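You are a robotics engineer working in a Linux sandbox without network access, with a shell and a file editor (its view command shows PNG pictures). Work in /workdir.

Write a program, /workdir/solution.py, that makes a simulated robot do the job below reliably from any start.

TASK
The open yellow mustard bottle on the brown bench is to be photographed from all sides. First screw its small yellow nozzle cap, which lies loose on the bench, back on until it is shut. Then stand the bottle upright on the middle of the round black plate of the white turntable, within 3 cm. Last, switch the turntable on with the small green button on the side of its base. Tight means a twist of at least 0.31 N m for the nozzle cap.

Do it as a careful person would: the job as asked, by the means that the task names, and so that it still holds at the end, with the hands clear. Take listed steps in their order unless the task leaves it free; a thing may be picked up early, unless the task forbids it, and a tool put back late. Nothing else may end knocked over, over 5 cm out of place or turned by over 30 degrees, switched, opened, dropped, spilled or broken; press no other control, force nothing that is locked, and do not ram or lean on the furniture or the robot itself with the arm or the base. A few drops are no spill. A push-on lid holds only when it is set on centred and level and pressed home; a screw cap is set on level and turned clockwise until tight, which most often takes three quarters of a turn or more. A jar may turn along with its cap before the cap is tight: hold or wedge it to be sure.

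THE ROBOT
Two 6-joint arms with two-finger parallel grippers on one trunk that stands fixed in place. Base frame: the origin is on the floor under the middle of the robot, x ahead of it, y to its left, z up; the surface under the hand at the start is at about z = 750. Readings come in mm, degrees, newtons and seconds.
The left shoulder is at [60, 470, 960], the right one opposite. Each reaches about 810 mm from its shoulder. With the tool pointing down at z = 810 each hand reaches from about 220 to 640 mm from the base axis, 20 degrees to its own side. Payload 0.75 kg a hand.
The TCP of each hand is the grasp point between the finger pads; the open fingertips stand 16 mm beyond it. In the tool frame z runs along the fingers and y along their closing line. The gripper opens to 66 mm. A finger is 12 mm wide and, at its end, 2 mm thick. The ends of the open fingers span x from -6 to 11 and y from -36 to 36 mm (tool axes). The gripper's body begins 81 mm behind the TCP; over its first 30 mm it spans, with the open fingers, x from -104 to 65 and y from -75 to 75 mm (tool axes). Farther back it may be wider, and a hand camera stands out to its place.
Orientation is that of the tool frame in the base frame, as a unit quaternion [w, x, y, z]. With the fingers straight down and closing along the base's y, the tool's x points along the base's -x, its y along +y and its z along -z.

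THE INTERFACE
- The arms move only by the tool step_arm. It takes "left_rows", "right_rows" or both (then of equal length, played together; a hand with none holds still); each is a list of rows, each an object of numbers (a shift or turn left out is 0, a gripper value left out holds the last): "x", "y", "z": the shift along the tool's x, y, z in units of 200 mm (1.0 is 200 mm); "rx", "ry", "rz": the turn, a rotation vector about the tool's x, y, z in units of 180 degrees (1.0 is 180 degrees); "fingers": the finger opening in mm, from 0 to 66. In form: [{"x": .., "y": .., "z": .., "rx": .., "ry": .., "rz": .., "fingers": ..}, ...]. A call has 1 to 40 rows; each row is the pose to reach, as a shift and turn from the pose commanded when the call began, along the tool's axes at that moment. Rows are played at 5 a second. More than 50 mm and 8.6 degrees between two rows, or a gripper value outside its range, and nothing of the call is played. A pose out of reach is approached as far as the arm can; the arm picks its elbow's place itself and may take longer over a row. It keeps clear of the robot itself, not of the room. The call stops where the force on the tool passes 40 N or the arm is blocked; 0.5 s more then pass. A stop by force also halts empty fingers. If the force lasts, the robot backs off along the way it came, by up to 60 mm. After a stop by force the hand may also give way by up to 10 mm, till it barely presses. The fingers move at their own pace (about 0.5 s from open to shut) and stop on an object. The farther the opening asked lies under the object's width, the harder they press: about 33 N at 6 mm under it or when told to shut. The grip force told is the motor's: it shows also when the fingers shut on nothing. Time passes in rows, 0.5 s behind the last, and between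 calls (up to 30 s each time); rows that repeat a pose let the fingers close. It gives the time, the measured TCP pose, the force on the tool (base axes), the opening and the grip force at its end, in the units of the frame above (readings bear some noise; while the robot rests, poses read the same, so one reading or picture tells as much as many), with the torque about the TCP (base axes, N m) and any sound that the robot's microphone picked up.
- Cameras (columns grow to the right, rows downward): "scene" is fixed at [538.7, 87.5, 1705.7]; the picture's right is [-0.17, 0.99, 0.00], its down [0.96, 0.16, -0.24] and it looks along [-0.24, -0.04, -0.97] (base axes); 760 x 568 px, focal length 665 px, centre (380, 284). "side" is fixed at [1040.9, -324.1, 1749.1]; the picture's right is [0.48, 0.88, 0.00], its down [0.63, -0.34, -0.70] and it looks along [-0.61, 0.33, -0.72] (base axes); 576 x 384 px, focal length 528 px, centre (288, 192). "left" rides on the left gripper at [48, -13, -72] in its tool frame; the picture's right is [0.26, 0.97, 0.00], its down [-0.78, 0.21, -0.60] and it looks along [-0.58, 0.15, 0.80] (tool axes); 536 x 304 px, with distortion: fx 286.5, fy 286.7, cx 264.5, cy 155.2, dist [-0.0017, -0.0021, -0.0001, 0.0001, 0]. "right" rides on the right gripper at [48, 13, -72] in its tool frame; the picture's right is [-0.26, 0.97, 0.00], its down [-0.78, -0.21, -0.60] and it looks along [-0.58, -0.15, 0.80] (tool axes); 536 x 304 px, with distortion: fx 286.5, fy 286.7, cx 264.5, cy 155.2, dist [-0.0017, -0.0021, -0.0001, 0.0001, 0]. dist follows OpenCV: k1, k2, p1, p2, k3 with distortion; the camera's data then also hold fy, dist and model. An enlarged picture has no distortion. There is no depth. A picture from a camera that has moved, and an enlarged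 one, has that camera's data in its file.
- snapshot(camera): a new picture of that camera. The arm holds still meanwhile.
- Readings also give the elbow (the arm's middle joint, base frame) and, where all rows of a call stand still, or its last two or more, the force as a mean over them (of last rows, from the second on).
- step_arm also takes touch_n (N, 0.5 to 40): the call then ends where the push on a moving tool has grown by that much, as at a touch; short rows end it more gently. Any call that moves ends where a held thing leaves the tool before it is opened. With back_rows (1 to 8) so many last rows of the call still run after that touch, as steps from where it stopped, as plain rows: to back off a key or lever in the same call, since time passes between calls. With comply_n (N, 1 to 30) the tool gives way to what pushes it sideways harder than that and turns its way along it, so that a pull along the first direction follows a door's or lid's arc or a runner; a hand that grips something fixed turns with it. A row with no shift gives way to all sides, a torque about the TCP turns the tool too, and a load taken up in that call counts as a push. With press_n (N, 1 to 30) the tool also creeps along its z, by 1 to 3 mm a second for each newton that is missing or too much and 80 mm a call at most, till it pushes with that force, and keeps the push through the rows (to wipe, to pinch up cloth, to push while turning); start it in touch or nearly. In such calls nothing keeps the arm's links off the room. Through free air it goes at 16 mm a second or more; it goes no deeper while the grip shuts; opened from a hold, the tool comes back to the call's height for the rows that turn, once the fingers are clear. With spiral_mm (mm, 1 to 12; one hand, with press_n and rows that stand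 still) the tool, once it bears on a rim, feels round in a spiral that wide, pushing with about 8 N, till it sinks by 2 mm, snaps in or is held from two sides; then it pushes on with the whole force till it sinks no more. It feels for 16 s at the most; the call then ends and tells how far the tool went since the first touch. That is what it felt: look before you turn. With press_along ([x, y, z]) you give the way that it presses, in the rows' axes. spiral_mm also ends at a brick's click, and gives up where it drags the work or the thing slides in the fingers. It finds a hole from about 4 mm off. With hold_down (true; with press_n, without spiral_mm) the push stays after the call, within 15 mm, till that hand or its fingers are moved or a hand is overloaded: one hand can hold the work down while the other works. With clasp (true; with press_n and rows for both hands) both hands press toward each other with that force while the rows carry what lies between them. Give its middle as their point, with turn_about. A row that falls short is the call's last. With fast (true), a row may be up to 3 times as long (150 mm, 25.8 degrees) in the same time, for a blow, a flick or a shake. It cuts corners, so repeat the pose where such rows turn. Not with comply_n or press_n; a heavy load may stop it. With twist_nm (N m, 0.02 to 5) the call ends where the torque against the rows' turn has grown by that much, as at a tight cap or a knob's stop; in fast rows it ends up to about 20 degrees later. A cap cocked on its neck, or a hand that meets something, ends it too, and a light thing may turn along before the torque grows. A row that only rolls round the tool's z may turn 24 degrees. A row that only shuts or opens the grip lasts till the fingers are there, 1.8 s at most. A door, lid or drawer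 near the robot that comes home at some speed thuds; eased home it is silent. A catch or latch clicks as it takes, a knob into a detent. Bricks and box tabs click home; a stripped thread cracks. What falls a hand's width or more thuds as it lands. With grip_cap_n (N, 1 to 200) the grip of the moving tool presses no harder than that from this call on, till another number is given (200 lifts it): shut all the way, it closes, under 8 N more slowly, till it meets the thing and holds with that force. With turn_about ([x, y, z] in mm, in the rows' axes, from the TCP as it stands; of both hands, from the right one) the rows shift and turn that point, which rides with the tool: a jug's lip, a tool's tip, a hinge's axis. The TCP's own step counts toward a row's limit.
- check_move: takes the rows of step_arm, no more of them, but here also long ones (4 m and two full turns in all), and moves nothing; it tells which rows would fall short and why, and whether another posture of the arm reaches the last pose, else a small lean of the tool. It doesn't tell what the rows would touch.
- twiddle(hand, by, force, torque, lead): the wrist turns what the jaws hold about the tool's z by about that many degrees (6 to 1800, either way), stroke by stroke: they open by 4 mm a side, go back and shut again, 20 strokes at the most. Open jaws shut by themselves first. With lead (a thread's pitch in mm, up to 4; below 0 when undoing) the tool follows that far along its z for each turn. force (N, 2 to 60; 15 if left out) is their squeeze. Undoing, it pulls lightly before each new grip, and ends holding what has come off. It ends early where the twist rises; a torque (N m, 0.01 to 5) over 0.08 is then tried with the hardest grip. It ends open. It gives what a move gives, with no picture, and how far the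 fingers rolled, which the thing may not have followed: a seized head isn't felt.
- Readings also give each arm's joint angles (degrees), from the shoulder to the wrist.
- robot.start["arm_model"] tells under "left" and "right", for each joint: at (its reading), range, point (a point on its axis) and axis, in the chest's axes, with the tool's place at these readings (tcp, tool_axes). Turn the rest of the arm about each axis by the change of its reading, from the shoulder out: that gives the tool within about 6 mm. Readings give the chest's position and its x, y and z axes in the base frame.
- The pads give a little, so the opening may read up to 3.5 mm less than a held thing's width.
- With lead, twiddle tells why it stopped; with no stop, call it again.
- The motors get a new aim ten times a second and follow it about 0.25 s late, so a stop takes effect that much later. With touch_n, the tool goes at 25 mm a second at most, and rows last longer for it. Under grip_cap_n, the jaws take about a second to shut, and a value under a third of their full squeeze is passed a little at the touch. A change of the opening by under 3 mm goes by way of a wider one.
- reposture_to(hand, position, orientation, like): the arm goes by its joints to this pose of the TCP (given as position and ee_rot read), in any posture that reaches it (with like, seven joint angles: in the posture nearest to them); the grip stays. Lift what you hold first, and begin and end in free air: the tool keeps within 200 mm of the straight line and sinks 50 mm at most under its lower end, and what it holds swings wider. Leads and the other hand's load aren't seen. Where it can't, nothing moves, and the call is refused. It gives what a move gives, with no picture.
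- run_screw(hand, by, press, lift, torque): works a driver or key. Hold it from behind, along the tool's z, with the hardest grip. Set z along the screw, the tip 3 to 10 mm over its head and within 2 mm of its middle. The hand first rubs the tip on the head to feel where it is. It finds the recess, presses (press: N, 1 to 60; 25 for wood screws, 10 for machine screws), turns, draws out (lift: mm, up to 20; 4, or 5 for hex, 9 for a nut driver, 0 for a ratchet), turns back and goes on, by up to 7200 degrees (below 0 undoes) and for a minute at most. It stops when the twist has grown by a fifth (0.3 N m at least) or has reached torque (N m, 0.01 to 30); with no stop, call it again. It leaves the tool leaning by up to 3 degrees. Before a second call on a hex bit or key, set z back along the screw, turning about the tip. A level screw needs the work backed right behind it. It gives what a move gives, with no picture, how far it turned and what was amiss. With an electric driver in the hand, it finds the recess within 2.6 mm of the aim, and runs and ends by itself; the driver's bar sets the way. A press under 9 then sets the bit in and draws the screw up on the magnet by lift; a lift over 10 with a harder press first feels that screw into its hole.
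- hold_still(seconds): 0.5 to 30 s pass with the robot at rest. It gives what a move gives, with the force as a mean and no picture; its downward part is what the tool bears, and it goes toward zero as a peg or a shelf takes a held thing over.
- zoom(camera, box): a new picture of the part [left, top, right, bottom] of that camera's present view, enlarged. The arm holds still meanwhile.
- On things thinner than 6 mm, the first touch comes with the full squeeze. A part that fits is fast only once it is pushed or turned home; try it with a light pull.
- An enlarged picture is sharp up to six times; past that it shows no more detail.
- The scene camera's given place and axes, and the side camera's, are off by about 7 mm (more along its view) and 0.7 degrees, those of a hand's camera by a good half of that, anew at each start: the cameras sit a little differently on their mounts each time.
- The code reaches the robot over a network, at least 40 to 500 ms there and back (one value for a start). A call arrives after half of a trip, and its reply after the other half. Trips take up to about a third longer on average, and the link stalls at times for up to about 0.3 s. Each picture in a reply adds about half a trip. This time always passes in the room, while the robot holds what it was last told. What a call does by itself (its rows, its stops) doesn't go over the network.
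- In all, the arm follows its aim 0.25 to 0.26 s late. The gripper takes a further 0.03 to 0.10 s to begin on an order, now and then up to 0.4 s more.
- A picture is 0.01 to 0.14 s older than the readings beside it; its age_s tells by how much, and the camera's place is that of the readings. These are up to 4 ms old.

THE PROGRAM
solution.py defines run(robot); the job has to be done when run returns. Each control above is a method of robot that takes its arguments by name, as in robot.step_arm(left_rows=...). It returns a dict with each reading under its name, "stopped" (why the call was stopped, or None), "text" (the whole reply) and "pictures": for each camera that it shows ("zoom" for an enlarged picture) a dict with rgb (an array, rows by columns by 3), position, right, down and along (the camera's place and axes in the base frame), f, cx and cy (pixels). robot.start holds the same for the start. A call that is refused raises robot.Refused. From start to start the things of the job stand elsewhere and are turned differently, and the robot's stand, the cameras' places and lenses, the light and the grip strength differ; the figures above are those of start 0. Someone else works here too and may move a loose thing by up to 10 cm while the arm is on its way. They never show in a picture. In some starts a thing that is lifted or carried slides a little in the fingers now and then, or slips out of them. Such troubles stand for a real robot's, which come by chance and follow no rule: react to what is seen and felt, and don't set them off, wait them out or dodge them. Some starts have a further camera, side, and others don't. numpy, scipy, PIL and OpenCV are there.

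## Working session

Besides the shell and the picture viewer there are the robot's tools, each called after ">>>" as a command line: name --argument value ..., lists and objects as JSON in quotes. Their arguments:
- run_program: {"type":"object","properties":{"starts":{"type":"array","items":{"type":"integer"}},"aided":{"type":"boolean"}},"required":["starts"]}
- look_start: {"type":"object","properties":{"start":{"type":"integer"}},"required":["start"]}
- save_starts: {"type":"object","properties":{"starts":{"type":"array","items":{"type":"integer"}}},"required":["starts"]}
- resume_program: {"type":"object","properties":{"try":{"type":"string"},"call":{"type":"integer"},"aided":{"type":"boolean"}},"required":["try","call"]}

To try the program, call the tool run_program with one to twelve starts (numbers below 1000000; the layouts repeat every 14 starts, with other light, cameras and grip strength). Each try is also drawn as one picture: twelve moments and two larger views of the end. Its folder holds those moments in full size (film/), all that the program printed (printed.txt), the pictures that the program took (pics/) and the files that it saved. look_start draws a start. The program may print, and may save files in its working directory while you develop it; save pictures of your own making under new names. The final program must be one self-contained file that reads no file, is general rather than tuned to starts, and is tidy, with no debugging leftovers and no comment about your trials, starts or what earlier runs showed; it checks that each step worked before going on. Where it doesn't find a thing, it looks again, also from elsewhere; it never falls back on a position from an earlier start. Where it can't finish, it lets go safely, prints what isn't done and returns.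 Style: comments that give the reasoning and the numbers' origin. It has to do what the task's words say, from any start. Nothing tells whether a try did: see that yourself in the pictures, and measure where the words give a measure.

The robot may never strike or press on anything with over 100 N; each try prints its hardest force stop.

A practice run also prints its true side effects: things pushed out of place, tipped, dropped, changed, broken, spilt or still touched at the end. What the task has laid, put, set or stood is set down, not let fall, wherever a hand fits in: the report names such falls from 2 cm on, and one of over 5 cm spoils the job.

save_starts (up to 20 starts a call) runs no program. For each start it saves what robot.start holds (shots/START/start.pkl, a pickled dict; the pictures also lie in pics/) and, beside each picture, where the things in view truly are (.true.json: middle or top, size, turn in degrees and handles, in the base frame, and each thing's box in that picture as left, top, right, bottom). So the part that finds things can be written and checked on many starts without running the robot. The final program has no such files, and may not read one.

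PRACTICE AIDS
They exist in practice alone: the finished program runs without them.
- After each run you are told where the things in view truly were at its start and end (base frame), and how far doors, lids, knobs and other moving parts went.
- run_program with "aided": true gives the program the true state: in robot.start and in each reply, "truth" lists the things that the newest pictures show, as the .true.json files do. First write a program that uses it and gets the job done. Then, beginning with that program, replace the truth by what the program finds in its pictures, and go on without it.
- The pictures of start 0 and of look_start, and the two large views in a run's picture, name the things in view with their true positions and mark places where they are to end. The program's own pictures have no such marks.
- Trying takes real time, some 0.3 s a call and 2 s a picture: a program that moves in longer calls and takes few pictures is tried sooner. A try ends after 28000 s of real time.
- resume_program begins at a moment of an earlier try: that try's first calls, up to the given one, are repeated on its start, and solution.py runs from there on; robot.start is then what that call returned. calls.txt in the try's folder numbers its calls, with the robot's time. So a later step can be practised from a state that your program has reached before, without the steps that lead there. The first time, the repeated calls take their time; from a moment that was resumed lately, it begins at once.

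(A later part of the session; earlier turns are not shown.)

```bash
cd /workdir; cat src/a_*.py src/b_*.py
```

```text
from contextlib import suppress
from functools import cached_property
from itertools import product

import cv2
import numpy as np
from scipy.optimize import least_squares
from scipy.spatial.transform import Rotation

# ---------------------------------------------------------------- frames

UP = np.array([0.0, 0.0, 1.0])
BENCH_Z = 750.0


def turn(axis, degrees):
    """Rotation matrix about the x (0), y (1) or z (2) axis."""
    c, s = np.cos(np.radians(degrees)), np.sin(np.radians(degrees))
    i, j = (axis + 1) % 3, (axis + 2) % 3
    m = np.eye(3)
    m[i, i], m[i, j], m[j, i], m[j, j] = c, -s, s, c
    return m


def from_rotvec(degrees):
    return Rotation.from_rotvec(degrees, degrees=True).as_matrix()


def to_rotvec(matrix):
    return Rotation.from_matrix(matrix).as_rotvec(degrees=True)


def between(axes, other):
    """The angle between two orientations."""
    return np.linalg.norm(to_rotvec(axes @ other.T))


def swing(a, b):
    """The smallest rotation that takes direction a to direction b."""
    axis = np.cross(a, b)
    sine = np.linalg.norm(axis)
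    return from_rotvec(axis / max(sine, 1e-12) * np.degrees(np.arctan2(sine, np.dot(a, b))))


def path(start, end, step, degrees, least=1):
    """The poses along the straight way from one pose to another, at most that many mm and degrees apart."""
    shift, twist = end[0] - start[0], to_rotvec(end[1] @ start[1].T)
    count = max(least, int(np.ceil(max(np.linalg.norm(shift) / step, np.linalg.norm(twist) / degrees))))
    return [(start[0] + share * shift, from_rotvec(share * twist) @ start[1]) for share in np.arange(1, count + 1) / count]


def wrap(degrees, period=360.0):
    return (degrees + period / 2) % period - period / 2


def bearing(vector):
    return np.degrees(np.arctan2(vector[1], vector[0]))


def level(heading):
    """Horizontal unit vector of that heading."""
    return turn(2, heading)[:, 0]


def tool_axes(heading, pitch):
    """Tool pointing `pitch` below level along `heading`, closing sideways, camera underneath."""
    return turn(2, heading) @ turn(1, pitch - 90) @ np.diag([-1.0, 1.0, -1.0])


# ---------------------------------------------------------------- arm kinematics

# Link lengths and the upper arm's crank are those of robot.start["arm_model"].
SHOULDER = {"left": np.array([60.0, 470.0, 960.0]), "right": np.array([60.0, -470.0, 960.0])}
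SENSE = {"left": -1.0, "right": 1.0}
UPPER_ARM, FOREARM, HAND, CRANK = 305.9, 300.0, 199.7, 11.23
FLANGE = np.array([[0.0, 0.0, 1.0], [0.0, 1.0, 0.0], [-1.0, 0.0, 0.0]])


def forward(hand, q):
    """TCP pose for the joints base, shoulder, elbow, forearm roll, wrist pitch, wrist roll."""
    base = turn(2, SENSE[hand] * q[0])
    elbow = SHOULDER[hand] + UPPER_ARM * (base @ turn(1, q[1] + CRANK - 90))[:, 0]
    forearm = base @ turn(1, q[1] + q[2] - 90)
    axes = forearm @ turn(0, SENSE[hand] * q[3]) @ turn(1, q[4]) @ turn(0, SENSE[hand] * q[5]) @ FLANGE
    return elbow + FOREARM * forearm[:, 0] + HAND * axes[:, 2], axes


def postures(hand, position, axes):
    """The joints for a TCP pose with the wrist pitched either way; out of reach the elbow comes out straight."""
    wrist = position - HAND * axes[:, 2] - SHOULDER[hand]
    bend = np.arccos(np.clip((wrist @ wrist - UPPER_ARM**2 - FOREARM**2) / (2 * UPPER_ARM * FOREARM), -1, 1))
    rise = np.arctan2(wrist[2], np.hypot(*wrist[:2]))
    rise += np.arctan2(FOREARM * np.sin(bend), UPPER_ARM + FOREARM * np.cos(bend))
    heading, shoulder, elbow = bearing(wrist), 90 - CRANK - np.degrees(rise), np.degrees(bend) + CRANK
    m = (turn(2, heading) @ turn(1, shoulder + elbow - 90)).T @ axes @ FLANGE.T
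    roll, spin = bearing([-m[2, 0], m[1, 0]]), bearing([m[0, 2], m[0, 1]])
    pitch = np.degrees(np.arccos(np.clip(m[0, 0], -1, 1)))
    s = SENSE[hand]
    return [np.array([s * heading, shoulder, elbow, s * wrap(roll + flip), sign * pitch, s * wrap(spin + flip)])
            for flip, sign in ((0, 1), (180, -1))]


def inverse(hand, position, axes, near=np.zeros(6)):
    """The posture whose forearm roll is nearest to that of `near`."""
    return min(postures(hand, position, axes), key=lambda q: abs(q[3] - near[3]))


def alike(hand, pose, joints):
    """The posture whose wrist is pitched the same way as in these joints."""
    return postures(hand, *pose)[int(joints[4] < 0)]


# ---------------------------------------------------------------- moving an arm

# Friction lets each joint rest anywhere in a band round its command. These are the bands' half widths in
# degrees, found by reversing one joint at a time; the shoulder's is worth 9 mm of height at the hand.
HALF_BAND = np.array([0.18, 1.0, 0.5, 0.15, 0.3, 0.15])
SAG = np.array([0.0, -1.0, -0.3, 0.0, 0.0, 0.0])  # the bands' middles, as command minus reading
LOAD_BAND, LOAD_SAG = np.outer((0.4, -1.1), np.eye(6)[1])  # what the full bottle adds to the two at the shoulder


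class Setback(Exception):
    """A step did not work; the hands withdraw and the job goes on from a fresh look."""


class Session:
    """The robot and its newest readings."""

    def __init__(self, robot):
        self.robot = robot
        self.readings = robot.start

    def call(self, control, **arguments):
        try:
            reply = getattr(self.robot, control)(**arguments)
        except self.robot.Refused as refusal:
            raise Setback(f"{control} was refused: {refusal}") from refusal
        if "left_position" in reply:
            self.readings = reply
        return reply

    def view(self, camera, shift=(0.0, 0.0, 0.0)):
        return View(self.call("snapshot", camera=camera)["pictures"][camera], shift)


class Arm:
    """One arm, moved to poses as its motors read them, with the joints' friction allowed for."""

    def __init__(self, session, hand):
        self.session, self.hand = session, hand
        self.command = self.pose
        self.sag, self.band, self.loaded = SAG, HALF_BAND, False

    def read(self, name):
        return self.session.readings[f"{self.hand}_{name}"]

    @property
    def pose(self):
        w, x, y, z = self.read("ee_rot")
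        return np.array(self.read("position")), Rotation.from_quat([x, y, z, w]).as_matrix()

    @property
    def joints(self):
        return inverse(self.hand, *self.pose, near=np.delete(self.read("joint angles"), 2))

    @property
    def lag(self):
        q = self.joints
        return wrap(inverse(self.hand, *self.command, near=q) - q)

    def play(self, poses, fingers=None, **options):
        """Command these poses as rows; returns why the call was stopped, or None."""
        steps = [self.command]
        for pose in poses:
            steps += path(steps[-1], pose, 48, 8.3)  # just within a row's limits
        for first in range(1, len(steps), 20):  # 20 rows turn less than the 180 degrees that a rotation vector holds
            origin, axes = self.command
            rows = []
            for position, orientation in steps[first:first + 20]:
                shift, twist = axes.T @ (position - origin) / 200, to_rotvec(axes.T @ orientation) / 180
                rows.append(dict(zip(("x", "y", "z", "rx", "ry", "rz"), map(float, (*shift, *twist)))))
                if fingers is not None:
                    rows[-1]["fingers"] = float(fingers)
            stopped = self.session.call("step_arm", **{f"{self.hand}_rows": rows}, **options)["stopped"]
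            if stopped:
                self.command = self.pose
                return stopped
            self.command = (position, orientation)
        return None

    def move(self, position, axes, step=30.0, free=True, **options):
        """Go in a straight line, `step` mm a row, each joint's command led by its friction band."""
        q = before = self.joints
        side = np.clip((self.lag - self.sag) / self.band, -1, 1)
        poses = []
        for pose in path(self.pose, (position, axes), step, 5, least=2):
            ahead = inverse(self.hand, *pose, q)
            side = np.clip(side + wrap(ahead - q) / self.band, -1, 1)
            q = ahead
            poses.append(forward(self.hand, q + self.sag + side * self.band))
        stopped = self.play(poses + poses[-1:], **options)
        if free and not stopped:
            self.learn(before)
        return stopped

    def learn(self, before):
        """A joint that has just slid rests at its band's edge, which tells where the band lies."""
        q, lag = self.joints, self.lag
        moved = wrap(q - before)
        sag = np.where(abs(moved) > 1.0, lag - np.sign(moved) * self.band, self.sag)
        self.sag = np.clip(sag, lag - 1.3 * self.band, lag + 1.3 * self.band)
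        if abs(q[4]) < 15:  # with the wrist straight its two rolls cannot be told apart
            self.sag[[3, 5]] = 0.0

    def bear(self, loaded):
        """Reckon with the bottle's weight from now on, or no longer."""
        self.sag = self.sag + (loaded - self.loaded) * LOAD_SAG
        self.band, self.loaded = HALF_BAND + loaded * LOAD_BAND, loaded

    def nudge(self, shift, twist=(0.0, 0.0, 0.0), **options):
        """Shift and turn the command itself (base axes): small steps that do not jerk a stuck joint loose."""
        origin, axes = self.command
        poses = path(self.command, (origin + shift, from_rotvec(twist) @ axes), 6, 3, least=2)
        return self.play(poses + poses[-1:], **options)

    def roll(self, degrees, step, **options):
        """Turn the wrist about the tool's z, clockwise as the hand looks, `step` degrees a row."""
        origin, axes = self.command
        count = int(np.ceil(abs(degrees) / step))
        return self.play([(origin, axes @ turn(2, degrees * row / count)) for row in range(1, count + 1)], **options)

    def relax(self):
        """Command the middle of every joint's band, so the arm neither pushes nor moves when it lets go."""
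        goal, goal_axes = forward(self.hand, self.joints + self.sag)
        return self.nudge(goal - self.command[0], to_rotvec(goal_axes @ self.command[1].T))

    def repose(self, position, axes, joints):
        """Swing to a pose in free air, in the posture of these joints."""
        x, y, z, w = Rotation.from_matrix(axes).as_quat()
        like, before = np.insert(joints, 2, 0.0), self.joints
        try:
            stopped = self.session.call("reposture_to", hand=self.hand, position=[float(v) for v in position],
                                        orientation=[float(v) for v in (w, x, y, z)], like=[float(v) for v in like])["stopped"]
        except Setback as refusal:
            return f"{refusal}; nothing moved"
        if not stopped:
            self.command = np.array(position, float), axes
            self.learn(before)
        elif "nothing moved" not in stopped:
            self.command = self.pose
        return stopped

    def fingers(self, opening, **options):
        """Set the opening and wait for it; returns the opening reached."""
        self.play([self.command] * 4, fingers=opening, **options)
        return self.read("opening")
```

```bash
cd /workdir; cat src/c_*.py src/d_*.py
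```

```text
# ---------------------------------------------------------------- pictures

class View:
    """A picture with its camera; pixel (0, 0) covers the square from 0 to 1."""

    def __init__(self, picture, shift=(0.0, 0.0, 0.0)):
        rgb = np.asarray(picture["rgb"], np.float32)
        # A camera's white lies anywhere from 200 to 255; the brightest red is made 255, so that overexposure always looks the same.
        self.rgb = rgb * np.float32(255 / max(np.percentile(cv2.GaussianBlur(rgb[..., 0], (0, 0), 1.5), 99.9), 170))
        self.size = np.array(self.rgb.shape[1::-1])
        self.axes = np.stack([picture["right"], picture["down"], picture["along"]], axis=1).astype(float)
        self.origin = np.asarray(picture["position"], float) + shift
        self.f = np.array([picture["f"], picture.get("fy", picture["f"])], float)
        self.centre = np.array([picture["cx"], picture["cy"]], float)
        self.k1, self.k2 = picture["dist"][:2] if picture.get("dist") is not None else (0.0, 0.0)

    def stretch(self, flat):
        r2 = np.minimum((flat**2).sum(-1, keepdims=True), 2.0)
        return 1 + self.k1 * r2 + self.k2 * r2**2

    def project(self, points):
        local = (points - self.origin) @ self.axes
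        flat = local[..., :2] / np.maximum(local[..., 2:], 1.0)
        return self.centre + self.f * flat * self.stretch(flat)

    def rays(self, pixels):
        flat = (np.asarray(pixels, float) - self.centre) / self.f
        flat = flat / self.stretch(flat / self.stretch(flat))
        rays = np.concatenate([flat, np.ones_like(flat[..., :1])], axis=-1) @ self.axes.T
        return rays / np.linalg.norm(rays, axis=-1, keepdims=True)

    def at_height(self, pixels, z):
        rays = self.rays(pixels)
        return self.origin + rays * (z - self.origin[2]) / np.minimum(rays[..., 2:], -1e-3)

    def scale(self, point):
        """Pixels per mm at that point."""
        return self.f[0] / max((point - self.origin) @ self.axes[:, 2], 1.0)

    def shows(self, points, margin=0.0):
        pixels = self.project(points)
        return ((pixels > margin) & (pixels < self.size - margin)).all(-1)

    @cached_property
    def yellow(self):
        """The mask of the yellow plastic."""
        red, green, blue = cv2.GaussianBlur(self.rgb, (0, 0), 0.7).transpose(2, 0, 1)
        # The hue is 0 for red and 1 for pure yellow: 0.7 to 0.85 on the plastic and, by the same camera, 0.25 less on the bench.
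        hue, strong = (green - blue) / np.maximum(red - blue, 1), (red - blue) / np.maximum(red, 1)
        sure = (red > 0.95 * green) & (red > 45) & (strong > 0.5) & ((hue - 0.5) * strong > 0.14)
        sure |= (red > 248) & (green > 235) & (green - (red + blue) / 2 > 17)  # overexposed, it pales toward white
        unclipped = sure & (red < 250)
        usual, light = (np.median(hue[unclipped]), np.median(red[unclipped])) if unclipped.sum() > 30 else (0.8, 200)
        # A sheen pales it but keeps its hue; such pixels count where they join on to sure ones.
        likely = (hue > np.where(red < 250, min(usual, 0.8) - 0.12, 0.68)) & (hue < usual + 0.15)
        likely &= (strong > np.interp(red / light, (0.6, 1.1), (0.55, 0.25))) & (red > 0.45 * light)
        labels = cv2.connectedComponents(cv2.morphologyEx((sure | likely).astype(np.uint8), cv2.MORPH_OPEN, np.ones((3, 3))))[1]
        mask = (np.bincount(labels[sure & (labels > 0)], minlength=labels.max() + 1) > 20)[labels].astype(np.uint8)
        # White is glare on the plastic in narrow gaps of the mask, and wherever the mask makes up most of its border.
        white = (red > 240) & (green > 225)
        count, labels = cv2.connectedComponents((white & (mask == 0)).astype(np.uint8))
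        border = (cv2.dilate(labels.astype(np.float32), np.ones((5, 5))) * (labels == 0)).astype(int).ravel()
        glare = np.bincount(border, mask.ravel(), count) > 0.5 * np.bincount(border, minlength=count)
        mask |= white & (glare[labels] | cv2.morphologyEx(mask, cv2.MORPH_CLOSE, np.ones((13, 13))))
        cv2.drawContours(mask, blobs(mask, 30), -1, 1, cv2.FILLED)  # over label and mouth
        return mask


def sample(image, pixels):
    """The image's values at these places, which must have two or three axes."""
    places = np.asarray(pixels, np.float32).reshape(len(pixels), -1, 2) - 0.5
    values = cv2.remap(image, places, None, cv2.INTER_LINEAR, borderMode=cv2.BORDER_REPLICATE)
    return values.reshape(np.shape(pixels)[:-1] + image.shape[2:])


def blobs(mask, least):
    """The outer contours of the mask's parts of at least that area, largest first."""
    found = cv2.findContours(mask, cv2.RETR_EXTERNAL, cv2.CHAIN_APPROX_NONE)[0]
    return sorted((c for c in found if cv2.contourArea(c) >= least), key=cv2.contourArea, reverse=True)


def outline(view, contour, count=160):
    """Points on a yellow blob's own edge, to a fraction of a pixel; not where a finger or the frame cuts it."""
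    ring = contour[:, 0].astype(float) + 0.5
    tangent = np.roll(ring, -3, axis=0) - np.roll(ring, 3, axis=0)
    outward = tangent[:, ::-1] * [-1, 1] / np.maximum(np.linalg.norm(tangent, axis=1, keepdims=True), 1e-6)
    pick = np.unique(np.linspace(0, len(ring) - 1, count).astype(int))
    ring, outward = ring[pick], outward[pick]
    steps = np.linspace(-3.5, 4.5, 33)
    across = ring[:, None] + steps[:, None] * outward[:, None]
    colours = sample(view.rgb, across)
    # Green over red and blue tells yellow from brown, red over blue yellow from a green wall, blue over red glare
    # from brown. The clearest of the three is used.
    mixes = np.moveaxis(colours @ np.array([[-0.5, 0.25, -0.2], [1.0, 0.0, 0.0], [-0.5, -0.25, 0.2]]), -1, 0)
    contrast = mixes[..., :6].mean(-1) - mixes[..., -6:].mean(-1)
    profile = mixes[contrast.argmax(0), np.arange(len(ring))]
    inside, outside = profile[:, :6].mean(1), profile[:, -6:].mean(1)
    share = np.clip((profile - outside[:, None]) / np.maximum(inside - outside, 1.0)[:, None], 0, 1)
    points = ring + (steps[0] + (share.sum(1) - 0.5) * (steps[1] - steps[0]))[:, None] * outward
    light = colours[:, [0, -4]].max(-1)
    free = light[:, 1] > 0.3 * light[:, 0]  # the black fingers are mostly under a third as bright as the plastic
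    return points[free & (inside - outside > 10) & ((ring > 4) & (ring < view.size - 4)).all(1)]


# ---------------------------------------------------------------- shapes

class Solid:
    """A union of upright parts, each given as rows of height, half length, half width and squareness."""

    def __init__(self, *parts):
        self.parts = [np.array(part, float).T for part in parts]
        self.height = max(part[0, -1] for part in self.parts)
        self.radius = np.hypot(self.height / 2, max(part[1].max() for part in self.parts))

    def middle(self, pose):
        return pose[0] + pose[1][:, 2] * self.height / 2

    def distance(self, points):
        """Roughly the distance outside the surface; zero exactly on it."""
        x, y, z = abs(points[..., 0]) + 1e-6, abs(points[..., 1]) + 1e-6, points[..., 2]
        radius, nearest = np.hypot(x, y), np.inf
        for heights, *columns in self.parts:
            length, width, power = (np.interp(z, heights, column) for column in columns)
            side = radius * (1 - ((x / length) ** power + (y / width) ** power) ** (-1 / power))
            nearest = np.minimum(nearest, np.maximum(side, np.maximum(heights[0] - z, z - heights[-1])))
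        return nearest

    def graze(self, pose, origin, rays):
        """By what angle (radians) each ray passes outside the solid; below zero it goes through it."""
        start, rays = (origin - pose[0]) @ pose[1], rays @ pose[1]
        depth, span = rays @ (UP * self.height / 2 - start), self.radius
        for count in (33, 9, 7):
            depths = depth[:, None] + np.linspace(-span, span, count)
            distance = self.distance(start + depths[..., None] * rays[:, None])
            depth, span = depths[np.arange(len(rays)), distance.argmin(1)], 2 * span / (count - 1)
        return distance.min(1) / np.maximum(depth, 40.0)


def round_part(*rows):
    return [(z, radius, radius, 2.0) for z, radius in rows]


def moved(pose, change, height):
    """The pose shifted by change[:3] and turned by change[3:] about its axis' point at that height."""
    axes = from_rotvec(change[3:]) @ pose[1]
    return pose[0] + change[:3] + height * (pose[1][:, 2] - axes[:, 2]), axes


def robust_fit(misses, doubt, scales, inner=1.0):
    """Gauss-Newton on misses (px) with a Cauchy loss of falling scale, held to zero by a prior of spread `doubt`.

    Misses below zero are judged on `inner` times that scale.
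    """
    x, prior = np.zeros(len(doubt)), 1 / np.asarray(doubt, float) ** 2
    for scale in scales:
        miss = misses(x)
        slope = np.stack([(misses(x + step) - miss) / 0.1 for step in 0.1 * np.eye(len(x))], axis=1)
        # Neighbouring edge points err together, so each counts as a tenth of a measurement.
        weight = 0.1 / (scale**2 + (miss / np.where(miss < 0, inner, 1.0)) ** 2)
        x -= np.linalg.solve(slope.T @ (slope * weight[:, None]) + np.diag(prior), slope.T @ (weight * miss) + prior * x)
    return x


def fit_outline(view, points, *things, coarse=12.0):
    """Poses at which the things' joint silhouette runs through the points, and the share of these that it meets.

    Each thing is a solid, a guess of its pose and the doubt of that guess (3 in mm, 3 in degrees). `coarse` is how
    many mm the guessed outline may be off.
    """
    rays = view.rays(points)

    def poses(changes):
        return [moved(guess, change, solid.height / 2) for (solid, guess, _), change in zip(things, changes.reshape(-1, 6))]

    def misses(changes):
        return view.f[0] * np.min([thing[0].graze(pose, view.origin, rays) for thing, pose in zip(things, poses(changes))], axis=0)

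    # Labels, glare and fingers only ever bite into the outline, so points inside it are trusted less.
    solid, guess, _ = things[-1]
    per_mm = view.scale(solid.middle(guess))
    scales = np.maximum(per_mm * np.r_[np.geomspace(coarse, 0.4, 10), 0.4, 0.4], 0.6)
    changes = robust_fit(misses, np.concatenate([doubt for _, _, doubt in things]), scales, inner=0.6)
    return poses(changes), np.mean(abs(misses(changes)) < 2.5 * scales[-1])


# Both shapes were fitted to the things' outlines in pictures from all sides; z counts from the foot.
BOTTLE = Solid([(0, 42.4, 23.3, 2.86), (3, 44.3, 25.3, 2.86), (8, 45.3, 26.1, 2.86), (16, 45.6, 26.4, 2.86),
                (28, 45.3, 26.4, 2.86), (42, 43.7, 25.4, 2.86), (56, 41.9, 24.6, 2.86), (70, 41.6, 24.4, 2.87),
                (84, 43.3, 24.9, 2.87), (98, 45.1, 26.3, 2.81), (110, 44.6, 26.3, 2.76), (120, 43.3, 25.9, 2.72),
                (128, 40.9, 24.3, 2.72), (135, 36.8, 21.8, 2.72), (141, 29.1, 19.2, 2.33), (146, 22.0, 17.6, 2.0),
                (149, 18.0, 16.7, 2.0)], round_part((100, 15.4), (160, 15.4)))
CAP = Solid(round_part((0, 18.3), (10.8, 18.5), (11.8, 18.3)), round_part((10, 12.5), (16.5, 12.5)),
            round_part((10, 10.0), (20, 10.0), (23, 9.3), (26, 7.9), (29, 6.4), (33, 4.5), (34, 3.8)))
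SEAT_DEPTH, SHUT_DEPTH = 5.0, 8.0  # how far the cap reaches down over the neck, set on and shut, as the hand camera sees it
SHUT_BOTTLE = Solid(*(part.T for part in BOTTLE.parts), *(part.T + (BOTTLE.height - SHUT_DEPTH, 0, 0, 0) for part in CAP.parts))
PLATE_Z, PLATE_RADIUS = 797.0, 88.0
BASE_Z, BASE_HALF = 786.0, 95.0  # the turntable's square white base
BUTTON = np.array([-99.0, -58.0, -28.0])  # the middle of the button's face from that of the plate, x into the face
BUTTON_WIDTH, BUTTON_HEIGHT = 19.5, 15.0


def spread(across, height, lean, spin):
    """A pose's doubt: mm sideways and in height, degrees of lean and about the upright."""
    return np.array([across, across, height, lean, lean, spin], float)


def standing(place, heading=0.0, z=BENCH_Z):
    return np.array([place[0], place[1], z]), turn(2, heading)


def area(view, contour, z):
    """A blob's area in square mm, were it at that height."""
    return cv2.contourArea(contour) / view.scale(view.at_height(contour[:, 0].mean(0), z)) ** 2


def yellow_share(view, solid, pose):
    """How much of the solid's silhouette is yellow, of what is in the picture and not behind something black."""
    rng = np.random.default_rng(0)
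    points = rng.uniform(-1, 1, (3000, 3)) * solid.radius + UP * solid.height / 2
    points = pose[0] + points[solid.distance(points) < -1] @ pose[1].T
    pixels = view.project(points[view.shows(points)])
    if len(pixels) < 10:
        return 0.0
    mask = view.yellow.copy()
    for blob in blobs(mask, 30):  # label and glare count as bottle
        cv2.fillConvexPoly(mask, cv2.convexHull(blob), 1)
    yellow, light = sample(mask, pixels) > 0, sample(view.rgb, pixels).max(-1)
    seen = yellow | (light > 0.45 * np.median(light[yellow])) if yellow.any() else ~yellow
    return float(yellow[seen].mean())


def find_near(view, solid, guess, doubt):
    """The pose of a yellow thing near `guess`, or of the likeliest blob elsewhere, or None."""
    middle, found = solid.middle(guess), []
    size = (solid.radius * view.scale(middle)) ** 2
    for blob in blobs(view.yellow, 0.15 * size)[:3]:
        points, ray = outline(view, blob), view.rays(blob[:, 0].mean(0))
        if len(points) < 25:
            continue
        on_ray = view.origin + ray * np.linalg.norm(middle - view.origin)
        for start in (guess, (guess[0] + on_ray - middle, guess[1])):
            (pose,), share = fit_outline(view, points, (solid, start, doubt), coarse=solid.radius / 7)
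            sound = pose[1][2, 2] > np.cos(np.radians(15)) and abs(pose[0][2] - guess[0][2]) < 50
            if sound and share > 0.4 and yellow_share(view, solid, pose) > 0.7:
                found.append((share, pose))
    dfit(view, solid, found, guess, doubt)  # DEV
    return max(found, key=lambda fit: fit[0])[1] if found else None


def find_button(view, guess):
    """The pose of the green button's face, x pointing into it, near `guess`, or None. Its width tells its distance."""
    across, down = np.meshgrid(np.arange(-130, 130, 0.25), np.arange(60, -60, -0.25))
    plane = guess[0] + np.dstack([0 * across, across, down]) @ guess[1].T
    red, green, blue = cv2.GaussianBlur(sample(view.rgb, view.project(plane)), (0, 0), 1.5).transpose(2, 0, 1)
    # It has 1.4 times as much green as red or blue, the grey round it and the display 0.9 to 1.05 times.
    mask = (green > 1.15 * np.maximum(red, blue)) & view.shows(plane, 2)
    for blob in blobs(mask.astype(np.uint8), 120 / 0.25**2):
        corners = cv2.boxPoints(cv2.minAreaRect(blob))
        low = corners[np.argsort(corners[:, 1])[2:]]  # the lower edge is the face's own; over the upper one its top shows
        width, area = np.linalg.norm(low[0] - low[1]) / 4, cv2.contourArea(blob) / 16
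        if 14 < width < 30 and 0.65 < area / width**2 < 1.1 and cv2.contourArea(blob) > 0.85 * cv2.contourArea(corners):
            edge = sample(plane.astype(np.float32), low.mean(0)[None] + 0.5)[0]
            dbutton(view, width, area)  # DEV
            return view.origin + (edge - view.origin) * BUTTON_WIDTH / width + BUTTON_HEIGHT / 2 * UP, guess[1]
    return None


# ---------------------------------------------------------------- the hand cameras' mounts

def mount_error(view):
    """How far a hand camera truly sits from its given place, from the open fingers' edges; `view` is in tool axes."""
    # A fingertip's edges as a line of corners, fitted to many pictures: far side, end, near side.
    corners = np.array([(-5.1, 33, -9), (-0.8, 33, 16), (9.1, 33, 16), (9.0, 35, 16), (14.4, 39, -4)])
    points, outward = [], []
    for side in (-1, 1):
        for first, count in ((0, 10), (1, 6), (3, 10)):
            ends = corners[first:first + 2] * (1, side, 1)
            points.append(ends[0] + np.linspace(0.15, 0.85, count)[:, None] * (ends[1] - ends[0]))
            along = side * np.diff(view.project(ends), axis=0)[0]
            outward.append(np.tile(along[::-1] * (1, -1) / np.linalg.norm(along), (count, 1)))
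    points, outward = np.concatenate(points), np.concatenate(outward)
    light, error = np.log(cv2.GaussianBlur(view.rgb.max(-1), (0, 0), 1.0) + 10), np.zeros(3)
    for step, count, reach in ((1.5, 10, 3.0), (0.4, 5, 1.5)):
        errors = error + step * (np.indices([2 * count + 1] * 3).reshape(3, -1).T - count)
        pixels = view.project(points - errors[:, None])
        contrast = np.clip(sample(light, pixels + reach * outward) - sample(light, pixels - reach * outward), -0.5, 0.8)
        error = errors[contrast.mean(1).argmax()]
    return error


# ---------------------------------------------------------------- the bench from above

CELL = 2.0  # mm
GRID = np.stack(np.meshgrid(np.arange(180, 800, CELL), np.arange(-560, 560, CELL), indexing="ij"), axis=-1)


def from_above(view, z):
    """The picture laid out on the level plane at that height, and where it has any content."""
    points = np.dstack([GRID, np.full(GRID.shape[:2], z)])
    return sample(view.rgb, view.project(points)), view.shows(points)


def disc(radius):
    size = 2 * int(radius / CELL) + 1
    return cv2.getStructuringElement(cv2.MORPH_ELLIPSE, (size, size))


def ring_points(centre, radius, z, count=72):
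    angles = np.linspace(0, 2 * np.pi, count, endpoint=False)[:, None]
    radius = np.atleast_1d(radius)
    return np.stack([centre[0] + radius * np.cos(angles), centre[1] + radius * np.sin(angles), z + 0 * radius * angles], axis=-1)


def find_turntable(view):
    """The pose of the plate's top, its x across one of the base's sides, or None."""
    rgb, seen = from_above(view, PLATE_Z)
    # The plate is dark and both the base and the bench are bright in red.
    light = np.log(rgb[..., 0] + 10)
    distance = np.hypot(*(np.indices((101, 101)) - 50)) * CELL
    inner, outer = abs(distance - PLATE_RADIUS + 12) < 4, abs(distance - PLATE_RADIUS - 7) < 4
    response = cv2.filter2D(light, -1, outer / outer.sum() - inner / inner.sum())
    centre = GRID[np.unravel_index(np.argmax(response * seen), seen.shape)]
    radii = PLATE_RADIUS + np.arange(-12, 12.1, 0.5)
    rays = ring_points(centre, radii, PLATE_Z)
    rise = np.gradient(cv2.GaussianBlur(np.log(sample(view.rgb[..., 0], view.project(rays)) + 10), (7, 1), 0), axis=1)
    edge = rays[np.arange(len(rays)), rise.argmax(1), :2]
    fit = least_squares(lambda c: np.linalg.norm(edge - c[:2], axis=1) - c[2], [*centre, PLATE_RADIUS], loss="cauchy")
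    if np.mean(abs(fit.fun) < 3) < 0.55 or abs(fit.x[2] - PLATE_RADIUS) > 7:
        return None
    # The base's corners are the only things round the plate that are bright in blue, at every 90 degrees.
    blue = sample(view.rgb[..., 2], view.project(ring_points(fit.x, np.arange(102, 122, 3.0), BASE_Z, 180))).mean(1)
    waves = np.fft.fft(blue)
    if abs(waves[4]) < 0.12 * abs(waves[0]):
        return None
    return standing(fit.x, wrap(-np.degrees(np.angle(waves[4])) / 4 - 45, 90), PLATE_Z)


def find_bench(view):
    """The bench's outline (a convex contour in mm) and the spots of it that something hides."""
    rgb, seen = from_above(view, BENCH_Z)
    red, green, blue = cv2.GaussianBlur(rgb, (0, 0), 1.0).transpose(2, 0, 1) + 1
    # Wood has 0.6 to 0.8 as much green as red and under 0.6 as much blue; floor, robot and white cloth have more blue.
    brown = seen & (green > 0.5 * red) & (green < 0.87 * red) & (blue < 0.66 * red) & (red > 40)
    if brown.any():  # in warm light the floor passes for brown too, but the bench is most of it
        brown &= blue / red < np.percentile((blue / red)[brown], 35) + 0.11
    parts = blobs(cv2.morphologyEx(brown.astype(np.uint8), cv2.MORPH_OPEN, disc(10)), 20000 / CELL**2)
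    if not parts:
        return None, np.empty((0, 2))
    hull = cv2.convexHull(np.concatenate(parts))
    inside = cv2.erode(cv2.fillConvexPoly(np.zeros(seen.shape, np.uint8), hull, 1), disc(8)) > 0
    other = cv2.morphologyEx((inside & seen & ~brown).astype(np.uint8), cv2.MORPH_OPEN, disc(8))
    return (GRID[0, 0] + CELL * hull[:, 0, ::-1]).astype(np.float32), GRID[::6, ::6][other[::6, ::6] > 0]


def yellow_parts(view, mask, least, z):
    """The mask's blobs of at least that many square mm that lie over the bench's part of the room."""
    places = [(blob, view.at_height(blob[:, 0].mean(0) + 0.5, z)) for blob in blobs(mask, 30)]
    return [(blob, place) for blob, place in places
            if (place[:2] > GRID[0, 0]).all() and (place[:2] < GRID[-1, -1]).all() and area(view, blob, z) > least]


def find_bottle(view, solid, plate):
    """The pose of the bottle standing upright on the bench or on the plate, or None."""
    # From above it covers 4300 square mm, from any other side more.
    for blob, _ in yellow_parts(view, view.yellow, 2500, BENCH_Z + 95)[:3]:
        points, pixel = outline(view, blob), blob[:, 0].mean(0) + 0.5
        on_plate = plate is not None and np.linalg.norm((view.at_height(pixel, PLATE_Z + 95) - plate[0])[:2]) < PLATE_RADIUS
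        floor = PLATE_Z if on_plate else BENCH_Z
        if len(points) > 30:
            place = view.at_height(pixel, floor + 95)
            fits = [fit_outline(view, points, (solid, standing(place, heading, floor), spread(30, 0.1, 0.5, 30)))
                    for heading in (0, 60, 120)]
            (pose,), share = max(fits, key=lambda fit: fit[1])
            if share > 0.5 and yellow_share(view, solid, pose) > 0.7:
                return pose
    return None


def without(view, mask, solid, pose, margin):
    """The mask less the solid's silhouette, widened by that many mm."""
    pixels = np.stack([columns, rows], axis=1) + 0.5
    covered = view.f[0] * solid.graze(pose, view.origin, view.rays(pixels)) < margin * view.scale(solid.middle(pose))
    mask = mask.copy()
    mask[rows[covered], columns[covered]] = 0
    return cv2.morphologyEx(mask, cv2.MORPH_OPEN, np.ones((3, 3), np.uint8))


def find_cap(view, solid, bottle):
    """The pose of the cap standing on the bench beside that bottle, or None."""
    mask = view.yellow if bottle is None else without(view, view.yellow, solid, bottle, 3.0)
    # From above it covers 1075 square mm.
    for blob, place in yellow_parts(view, mask, 450, BENCH_Z + 12):
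        points = outline(view, blob)
        if area(view, blob, BENCH_Z + 12) < 1800 and len(points) > 15:
            (pose,), share = fit_outline(view, points, (CAP, standing(place), spread(10, 0.1, 0.5, 0.1)), coarse=5)
            if share > 0.5:
                return pose
    return None
```

```bash
cd /workdir; cat src/e_*.py src/f_*.py
```

```text
# ---------------------------------------------------------------- planning

# The joints' ranges of the arm model, the elbow's from where the arm is straight.
RANGES = np.array([(-175, 175), (-104, 70), (CRANK, 178), (-175, 175), (-105, 126), (-175, 175)], float)
# The open hand as balls (tool x, y, z, radius): fingers, rail, camera, the bracket on its back, wrist.
HAND_BALLS = np.array([(4, 35, 10, 6), (4, -35, 10, 6), (4, 41, -20, 12), (4, -41, -20, 12), (4, 46, -52, 20),
                       (4, -46, -52, 20), (0, 56, -96, 23), (0, -56, -96, 23), (0, 0, -100, 30), (52, 0, -72, 22),
                       (-55, 0, -100, 22), (-92, 0, -105, 24), (0, 0, -150, 38), (0, 0, -200, 42)], float)
BOTTLE_BALLS = np.array([(x, 0, z, 27) for x in (-19, 19) for z in (22, 70, 115)], float)
PLATFORM_X, PLATFORM_Z = 175.0, 830.0  # the front edge of the robot's own platform, measured in the scene pictures
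CLUTTER_Z = 870.0  # things of no known height are taken to be 12 cm high
TRAVEL_Z = 1060.0  # a swing sinks 50 mm at most and the hand reaches 70 mm under the TCP: this clears the bottle
AMPLE = 45.0  # more margin than this (mm) is no better: hand and scene camera together are off by up to so much

HOLD_PITCH = 10.0  # so flat, the holding hand's bracket stays under and outside the other hand's camera
LOOK_BACK, LOOK_UP = 130.0, 35.0
SIGHT_BACK = 55.0  # from so far beside the bottle's axis, the right camera sees it from mouth to foot
CAP_GRIP = np.array([1.5, 0.0, 18.0])  # the cap's foot in tool axes: between the pads, 2 mm beyond the fingertips


def shifted(pose, shift):
    return pose[0] + shift, pose[1]


def aloft(pose, z=TRAVEL_Z):
    return np.r_[pose[0][:2], max(z, pose[0][2])], pose[1]


def backed(pose, back, up=0.0):
    """A hand's pose drawn back on the level, to the side its camera looks from, and raised."""
    ahead = np.cross(pose[1][:, 1], UP)
    return shifted(pose, up * UP - back * ahead / np.linalg.norm(ahead))


def facing(thing, heading):
    """The same upright thing, with its x turned to that heading about its own axis."""
    return thing[0], swing(UP, thing[1][:, 2]) @ turn(2, heading)


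def neck(bottle, gap=0.0):
    """The bottle's pose, moved up its axis to that gap over its mouth."""
    return shifted(bottle, (BOTTLE.height + gap) * bottle[1][:, 2])


def heading_of(pose):
    """The heading of a thing's x, or of a hand that closes sideways."""
    return bearing(pose[1][:, 1]) - 90


def bottle_grip(bottle, pitch):
    """The hand's pose across the bottle's narrow width, coming along the bottle's x."""
    axes = bottle[1] @ tool_axes(0, pitch)
    height = np.interp(pitch, (25, 55), (84, 104))  # at the waist; higher for a steep hand, whose body must clear the neck
    return bottle[0] + height * bottle[1][:, 2] + 4 * axes[:, 2], axes


def cap_grip(cap):
    axes = cap[1] @ tool_axes(0, 90)
    return cap[0] - axes @ CAP_GRIP, axes


def broadside(bottle):
    """The bottle's pose with its y turned away from the right shoulder; the bias leaves more of the wrist's roll for screwing."""
    away = bearing(bottle[0] - SHOULDER["right"]) + 20
    return facing(bottle, away - 90 + wrap(heading_of(bottle) + 90 - away, 180))


def over(bottle, gap):
    """The right hand's pose for the cap at that gap over the mouth, its camera looking along the bottle's y."""
    return cap_grip(facing(neck(bottle, gap), heading_of(bottle) + 90))


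def gate(bottle):
    """Where the right hand comes down to the bottle from: at travel height, nearer to its shoulder for want of reach."""
    position, axes = over(standing(bottle[0], heading_of(bottle)), 0)
    return aloft((position - 70 * level(bearing(position - SHOULDER["right"])), axes))


def button_touch(button, pitch):
    axes = button[1] @ tool_axes(0, pitch)
    return button[0] - axes @ (1.0, 0.0, 16.0), axes


def button_way_in(touch):
    look = backed(touch, 60, 70)
    return [aloft(look), look, backed(touch, 40, 25), backed(touch, 20), touch]


def way_in(grip):
    look = backed(grip, LOOK_BACK, LOOK_UP)
    return [aloft(look), look, backed(grip, 70), grip]


def cap_way_in(grip):
    look = backed(grip, 60, 130)
    return [aloft(look), look, backed(grip, 45, 35), shifted(grip, 20 * UP), grip]


def placed(balls, pose):
    return np.c_[pose[0] + balls[:, :3] @ pose[1].T, balls[:, 3]]


def clearance(balls, posts):
    """The least gap between the balls and the upright posts (x, y, top, radius) or the robot's platform."""
    aside = np.linalg.norm(balls[:, None, :2] - posts[:, :2], axis=2) - posts[:, 3]
    gaps = np.hypot(np.maximum(aside, 0), np.maximum(balls[:, 2:3] - posts[:, 2], 0)).min(1, initial=np.inf)
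    platform = np.hypot(np.maximum(balls[:, 0] - PLATFORM_X, 0), np.maximum(balls[:, 2] - PLATFORM_Z, 0))
    return (np.minimum(gaps, platform) - balls[:, 3]).min()


def strength(hand, pose):
    """The shoulder's margin for lifting the full bottle in this pose; 1 N m counts as 40 mm of reach."""
    q, wrist = inverse(hand, *pose), pose[0] - HAND * pose[1][:, 2] - SHOULDER[hand]
    out = level(bearing(wrist))
    levers = UPPER_ARM * np.sin(np.radians(q[1] + CRANK)), wrist @ out, (pose[0] - SHOULDER[hand]) @ out
    # Links and bottle as 0.8, 0.9 and 1.1 kg at elbow, wrist and TCP: the shoulder stalls at about 14 N m of that.
    return 40 * (13.9 - 9.81e-3 * np.dot((0.8, 0.9, 1.1), levers))


def best(options, margin):
    """The first option of the greatest margin(option, beat), and that margin."""
    choice, most = None, -np.inf
    for option in options:
        value = margin(option, most)
        if value > most:
            choice, most = option, value
    return choice, most


def fan(heading, step, widest):
    """Headings to either side of one, nearest first."""
    return sorted(heading + np.arange(-widest, widest + 1, step), key=lambda h: abs(h - heading))


def as_posts(balls):
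    return np.c_[balls[:, :2], balls[:, 2] + balls[:, 3], balls[:, 3]]


class Layout:
    """What stands where, as the cameras saw it from afar; None for a thing that was not found."""

    def __init__(self, shape, failed):
        self.shape = shape  # the bottle's, open or shut
        self.failed = failed  # hand and orientation of each approach that ended in a setback
        self.bottle = self.cap = self.plate = self.bench = None
        self.clutter = np.empty((0, 2))

    def add(self, view):
        """Look in this picture for what is still missing."""
        if self.plate is None:
            self.plate = find_turntable(view)
        if self.bottle is None:
            self.bottle = find_bottle(view, self.shape, self.plate)
        if self.cap is None:
            self.cap = find_cap(view, self.shape, self.bottle)
        if self.bench is None:
            self.bench, spots = find_bench(view)
            rays = view.rays(view.project(np.c_[spots, np.full(len(spots), BENCH_Z)]))
            other = np.ones(len(spots), bool)
            if self.plate is not None:  # the base's corners lie 134 mm out, and it casts a shadow
                other &= np.linalg.norm(spots - self.plate[0][:2], axis=1) > 165
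            for solid, pose in ((self.shape, self.bottle), (CAP, self.cap)):
                if pose is not None and len(spots):
                    other &= solid.graze(pose, view.origin, rays) > 0.012
            self.clutter = spots[other]

    def missing(self):
        things = {"bench": self.bench, "turntable": self.plate, "upright bottle": self.bottle}
        if self.shape is BOTTLE:
            things["upright cap"] = self.cap
        return [name for name, thing in things.items() if thing is None]

    def posts(self, bottle=None, cap=None, turntable=True):
        """The clutter and the turntable as posts, with the bottle and the cap if their poses are given."""
        posts = [(x, y, CLUTTER_Z, 10) for x, y in self.clutter]
        if turntable:
            posts.append((*self.plate[0][:2], PLATE_Z, PLATE_RADIUS))
            posts += [(*(self.plate[0] + self.plate[1] @ (x, y, 0))[:2], BASE_Z, 42) for x in (-58, 58) for y in (-58, 58)]
        if bottle is not None:
            posts += [(*(bottle[0] + x * bottle[1][:, 0])[:2], bottle[0][2] + self.shape.height, 27) for x in (-19, 19)]
        if cap is not None:
            posts.append((*cap[0][:2], cap[0][2] + CAP.height, 19))
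        return np.array(posts).reshape(-1, 4)

    def ease(self, hand, poses, posts, load=None, beat=-np.inf, like=None):
        """The least margin, of reach, joint range and room, along straight moves through these poses.

        A degree counts as 2 mm. `load` is balls in tool axes. The wrist is pitched as it is in the pose `like`, or in the
        first one. The answer comes early once it is no more than `beat`.
        """
        balls = HAND_BALLS if load is None else np.r_[HAND_BALLS, load]
        q = alike(hand, poses[0], inverse(hand, *(like or poses[0])))
        # One failure may be chance. An approach that has failed again is left for when there is no other.
        failures = sum(name == hand and between(axes, poses[0][1]) < 12 for name, axes in self.failed)
        least = AMPLE if failures < 2 else 2 / failures
        for start, end in zip(poses[:1] + poses, poses):
            for pose in path(start, end, 45, 15):
                before, q = q, alike(hand, pose, q)
                reach = UPPER_ARM + FOREARM - np.linalg.norm(pose[0] - HAND * pose[1][:, 2] - SHOULDER[hand])
                # A straight wrist is avoided like a joint's end, and so is any place where a joint has to whirl round.
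                joints = min((q - RANGES[:, 0]).min(), (RANGES[:, 1] - q).min(), abs(q[4]), 75 - abs(q - before).max())
                least = min(least, reach, 2 * joints, clearance(placed(balls, pose), posts))
                if least <= beat:
                    return least
        return least

    def ends(self):
        """The bottle's pose with its x toward either end."""
        return [facing(self.bottle, heading_of(self.bottle) + flip) for flip in (0, 180)]

    def cap_pick(self, bottle):
        """The cap's pose, turned as the right hand best takes it while the left holds the bottle, and the margin."""
        if self.cap is None:
            return None, AMPLE
        posts = np.r_[self.posts(bottle), as_posts(placed(HAND_BALLS, bottle_grip(bottle, HOLD_PITCH)))]

        def margin(cap, beat):
            grip = cap_grip(cap)
            return self.ease("right", cap_way_in(grip)[::-1] + [aloft(grip), grip], posts, beat=beat)

        return best([facing(self.cap, h) for h in fan(bearing(self.cap[0] - SHOULDER["right"]), 25, 125)], margin)

    def holding(self, bottle, beat=-np.inf):
        """The margin for the left hand to hold the bottle there, coming along its x, while the right works over it."""
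        foot = min(cv2.pointPolygonTest(self.bench, tuple(map(float, ball[:2])), True) - 27
                   for ball in placed(BOTTLE_BALLS[::3], bottle))
        hold, broad = bottle_grip(bottle, HOLD_PITCH), broadside(bottle)
        work = [over(broad, 65), gate(broad), backed(over(broad, 85), SIGHT_BACK)]
        least = min(foot, strength("left", hold), self.ease("right", work, self.posts(), beat=beat))
        if least > beat:
            least = min(least, self.ease("left", way_in(hold)[::-1], self.posts(cap=self.cap), beat=beat))
        return least

    def capping(self):
        """The bottle's and the cap's poses, turned for capping it where it stands, and the margin."""
        bottle, margin = best(self.ends(), self.holding)
        cap, cap_margin = self.cap_pick(bottle)
        return bottle, cap, min(margin, cap_margin)

    def workplaces(self):
        """The best places for capping the bottle, as (pose, margin)."""
        found = []
        for place in product(np.arange(290, 521, 20), np.arange(-260, 61, 20)):
            radial = bearing(place - SHOULDER["left"][:2])
            bottle, value = best([standing(place, h) for h in fan(radial, 15, 30)], self.holding)
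            if value > 10:
                room = clearance(placed(BOTTLE_BALLS, bottle), self.posts(cap=self.cap))
                found.append((bottle, min(value, room, self.cap_pick(bottle)[1])))
        return sorted(found, key=lambda place: (-place[1], np.linalg.norm(place[0][0] - self.bottle[0])))[:40]

    def plate_places(self):
        """The plate's middle with the bottle turned any way, least turned from how the left arm would bring it first."""
        swept = bearing(self.plate[0] - SHOULDER["left"]) - bearing(self.bottle[0] - SHOULDER["left"])
        return [(standing(self.plate[0], h, PLATE_Z), AMPLE) for h in fan(heading_of(self.bottle) + swept, 15, 90)]

    def button_presses(self):
        """For each side of the base that a hand can reach, nearest the robot first: button pose, hand and pitch."""
        posts, presses = self.posts(self.bottle, turntable=False), []
        for heading in fan(heading_of(self.plate), 90, 90):
            plate = facing(self.plate, heading)
            button = shifted(plate, plate[1] @ BUTTON)
            (hand, pitch), margin = best(product(("left", "right"), (55, 45, 62)), lambda option, beat: self.ease(
                option[0], button_way_in(button_touch(button, option[1]))[::-1], posts, beat=beat))
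            if margin > 0:
                presses.append((button, hand, pitch))
        return presses

    def move_for(self, goals):
        """The easiest way to bring the bottle to one of the goals (pose, margin), and its margin.

        The way is a hand, its pitch, the bottle's pose, how far it is slid toward the hand, the lift and the goal.
        """
        others, everything = self.posts(cap=self.cap), self.posts(self.bottle, self.cap)
        pitches = (55, 70, 40, 25, 10) if self.shape is BOTTLE else (40, 25, 10)  # a steep hand would meet the nozzle
        grips = []
        for hand, pitch, start in product(("left", "right"), pitches, self.ends()):
            grip = bottle_grip(start, pitch)
            balls = placed(BOTTLE_BALLS, start)
            load = np.c_[(balls[:, :3] - grip[0]) @ grip[1], balls[:, 3]]
            way = way_in(grip)[::-1]
            reached = min(self.ease(hand, way[:3], others), self.ease(hand, way[2:], everything, like=grip))
            # Far out the shoulder cannot lift the bottle, so the bench bears it for the first part of the way.
            slide, value = best((0, 40, 80, 120), lambda slide, _: min(
                reached, strength(hand, backed(grip, slide)),
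                self.ease(hand, [backed(grip, slide / 2), backed(grip, slide)], others, load, like=grip) if slide else AMPLE))
            grips.append((hand, pitch, start, slide, load, value))

        def margin(option, beat):
            (hand, pitch, start, slide, load, grip_margin), (goal, goal_margin), lift = option
            cost = lift / 5  # carried low, it falls less far if it slips
            least, rise = min(grip_margin, goal_margin), goal[0][2] - start[0][2]
            if least - cost <= beat or lift < rise + 30:
                return -np.inf
            grip, last = bottle_grip(start, pitch), bottle_grip(goal, pitch)
            carried = [backed(grip, slide, lift), shifted(last, (lift - rise) * UP)]
            least = min(least, strength(hand, last))
            # Low over the plate it is where it belongs, so only the hand's room counts for a move on the plate.
            for poses, balls in ((carried, load if start[0][2] < PLATE_Z else None), (carried[1:] + way_in(last)[::-1], None)):
                if least - cost > beat:
                    least = min(least, self.ease(hand, poses, others, balls, beat + cost, like=grip))
            return least - cost

        grips.sort(key=lambda grip: -grip[-1])
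        goals = [(facing(goal, heading_of(goal) + flip), value) for goal, value in goals for flip in (0, 180)]
        option, value = best(product(grips, goals, (30, 90, 140)), margin)
        if option is None:
            return None, value
        grip, (goal, _), lift = option
        return (*grip[:4], lift, goal), value + lift / 5


# ---------------------------------------------------------------- a hand with its camera

OPEN = 66.0


def composed(outer, inner):
    return outer[0] + outer[1] @ inner[0], outer[1] @ inner[1]


def inverted(pose):
    return -pose[0] @ pose[1], pose[1].T


def apart(a, b):
    """The level distance between two poses."""
    return np.linalg.norm((a[0] - b[0])[:2])


class Hand(Arm):
    """An arm steered by its own camera.

    The motors' readings are off by centimetres and degrees, but by nearly the same over a short way. So a thing is
    located in the frame of the readings, and located again at every step toward it.
    """

    def __init__(self, session, hand):
        super().__init__(session, hand)
        self.mount = None  # the camera's true place less its given one, in tool axes
        self.grip = None  # the opening at which the fingers closed on something
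        self.way_out = []  # poses that lead clear of the things on the bench

    def look(self):
        return self.session.view(self.hand, self.pose[1] @ self.mount)

    def calibrate(self):
        view, (position, axes) = self.session.view(self.hand), self.pose
        view.origin, view.axes = (view.origin - position) @ axes, axes.T @ view.axes
        self.mount = mount_error(view)

    def locate(self, solid, guess, doubt):
        name, view = "cap" if solid is CAP else "bottle", self.look()
        pose = find_near(view, solid, guess, doubt)
        # Close up, glare and shadow can spoil the outline; an estimate from a step before stands if it is still all yellow.
        if pose is None and doubt[0] < 10 and yellow_share(view, solid, guess) > 0.85:
            return guess
        if pose is None:
            raise Setback(f"the {self.hand} camera does not find the {name}")
        if apart(pose, guess) > 10 + 1.5 * doubt[0]:
            raise Setback(f"the {name} is no longer where it was")
        return pose

    def check_arrival(self, pose, stopped):
        dmove(self, pose, stopped)  # DEV
        if stopped:
            raise Setback(f"the {self.hand} arm was stopped: {stopped}")
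        position, axes = self.pose
        if np.linalg.norm(position - pose[0]) > 35 or between(axes, pose[1]) > 10:
            raise Setback(f"the {self.hand} arm did not get where it was sent")

    def go(self, pose, **options):
        self.check_arrival(pose, self.move(*pose, **options))

    def swing_to(self, pose, like=None):
        """To a pose at travel height, with the wrist pitched as it will be in the pose `like`."""
        self.withdraw()
        for _ in range(3):  # the robot searches for its way by chance, and does not always find it
            stopped = self.repose(*pose, alike(self.hand, pose, inverse(self.hand, *(like or pose))))
            if not stopped or "nothing moved" not in stopped:
                break
        self.check_arrival(pose, stopped)

    def withdraw(self):
        """Out from among the things and up to travel height."""
        while self.way_out:
            self.go(self.way_out.pop(0), step=20)
        if self.pose[0][2] < TRAVEL_Z - 30:
            self.move(*aloft(self.pose))

    def park(self):
        """Beside the bench, out of every fixed camera's way."""
        side = -SENSE[self.hand]
        pose = np.array([260.0, 520.0 * side, TRAVEL_Z + 20]), tool_axes(15 * side, 90)
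        if np.linalg.norm(self.pose[0] - pose[0]) > 60:
            self.swing_to(pose)
        if self.mount is None:
            self.calibrate()

    def toward(self, goal, seen, heading):
        """A goal found from a thing as seen, which truly stands upright at that heading.

        The wrist's errors turn the camera but hardly the way that the arm moves, so the way is turned back by them.
        """
        at = self.pose[0]
        return at + turn(2, heading) @ seen[1].T @ (goal[0] - at), goal[1]

    def steer(self, aim, within, degrees, tries=6):
        """Correct the pose until aim(), which looks, asks for less than `within` (mm, tool axes) and those degrees."""
        for attempt in range(tries + 1):
            position, axes = aim()
            at, at_axes = self.pose
            miss, twist = (position - at) @ at_axes, to_rotvec(axes @ at_axes.T)
            dlog("     steer", miss, twist @ at_axes)  # DEV
            if (abs(miss) <= within).all() and np.linalg.norm(twist) <= degrees:
                return True
            if attempt == tries:
                return False
            if np.linalg.norm(miss) > 8:
                self.go((position, axes))
            else:
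                # What is nearly right is left alone, so that the sticky shoulder is not jerked loose for it.
                self.nudge(at_axes @ np.where(abs(miss) > 0.5 * np.asarray(within), miss, 0), twist)

    def close(self, narrowest, widest, thing):
        opening = self.fingers(0)
        if not narrowest < opening < widest:
            self.fingers(OPEN)
            raise Setback(f"the {self.hand} fingers did not close on the {thing}")
        self.grip = opening

    @property
    def holds(self):
        return self.grip is not None and self.read("opening") > self.grip - 6

    def carry(self, pose, **options):
        self.go(pose, step=12, **options)
        if not self.holds:
            raise Setback(f"the {self.hand} hand's load has slipped")

    def touch_down(self, most, push):
        """Sink until the command is `push` mm farther under the reading than in free air; False if it never is."""
        q = self.joints
        sinking = np.sign(wrap(inverse(self.hand, *shifted(self.pose, -5 * UP), q) - q))
        free = self.pose[0][2] - min(self.command[0][2], forward(self.hand, q + self.sag + sinking * self.band)[0][2])
        for _ in range(int((most + push + free - self.pose[0][2] + self.command[0][2]) / 6) + 1):
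            stopped = self.nudge(-6 * UP)
            dlog("     down", self.pose[0], round(self.pose[0][2] - self.command[0][2] - free, 1), self.read("contact_force"), self.lag, stopped or "")  # DEV
            if stopped or self.pose[0][2] - self.command[0][2] > free + push:
                return True
        return False

    def let_go(self):
        """Open with the arm at ease, so that it does not spring."""
        self.bear(False)
        self.relax()
        self.fingers(OPEN)
        self.grip = None
```

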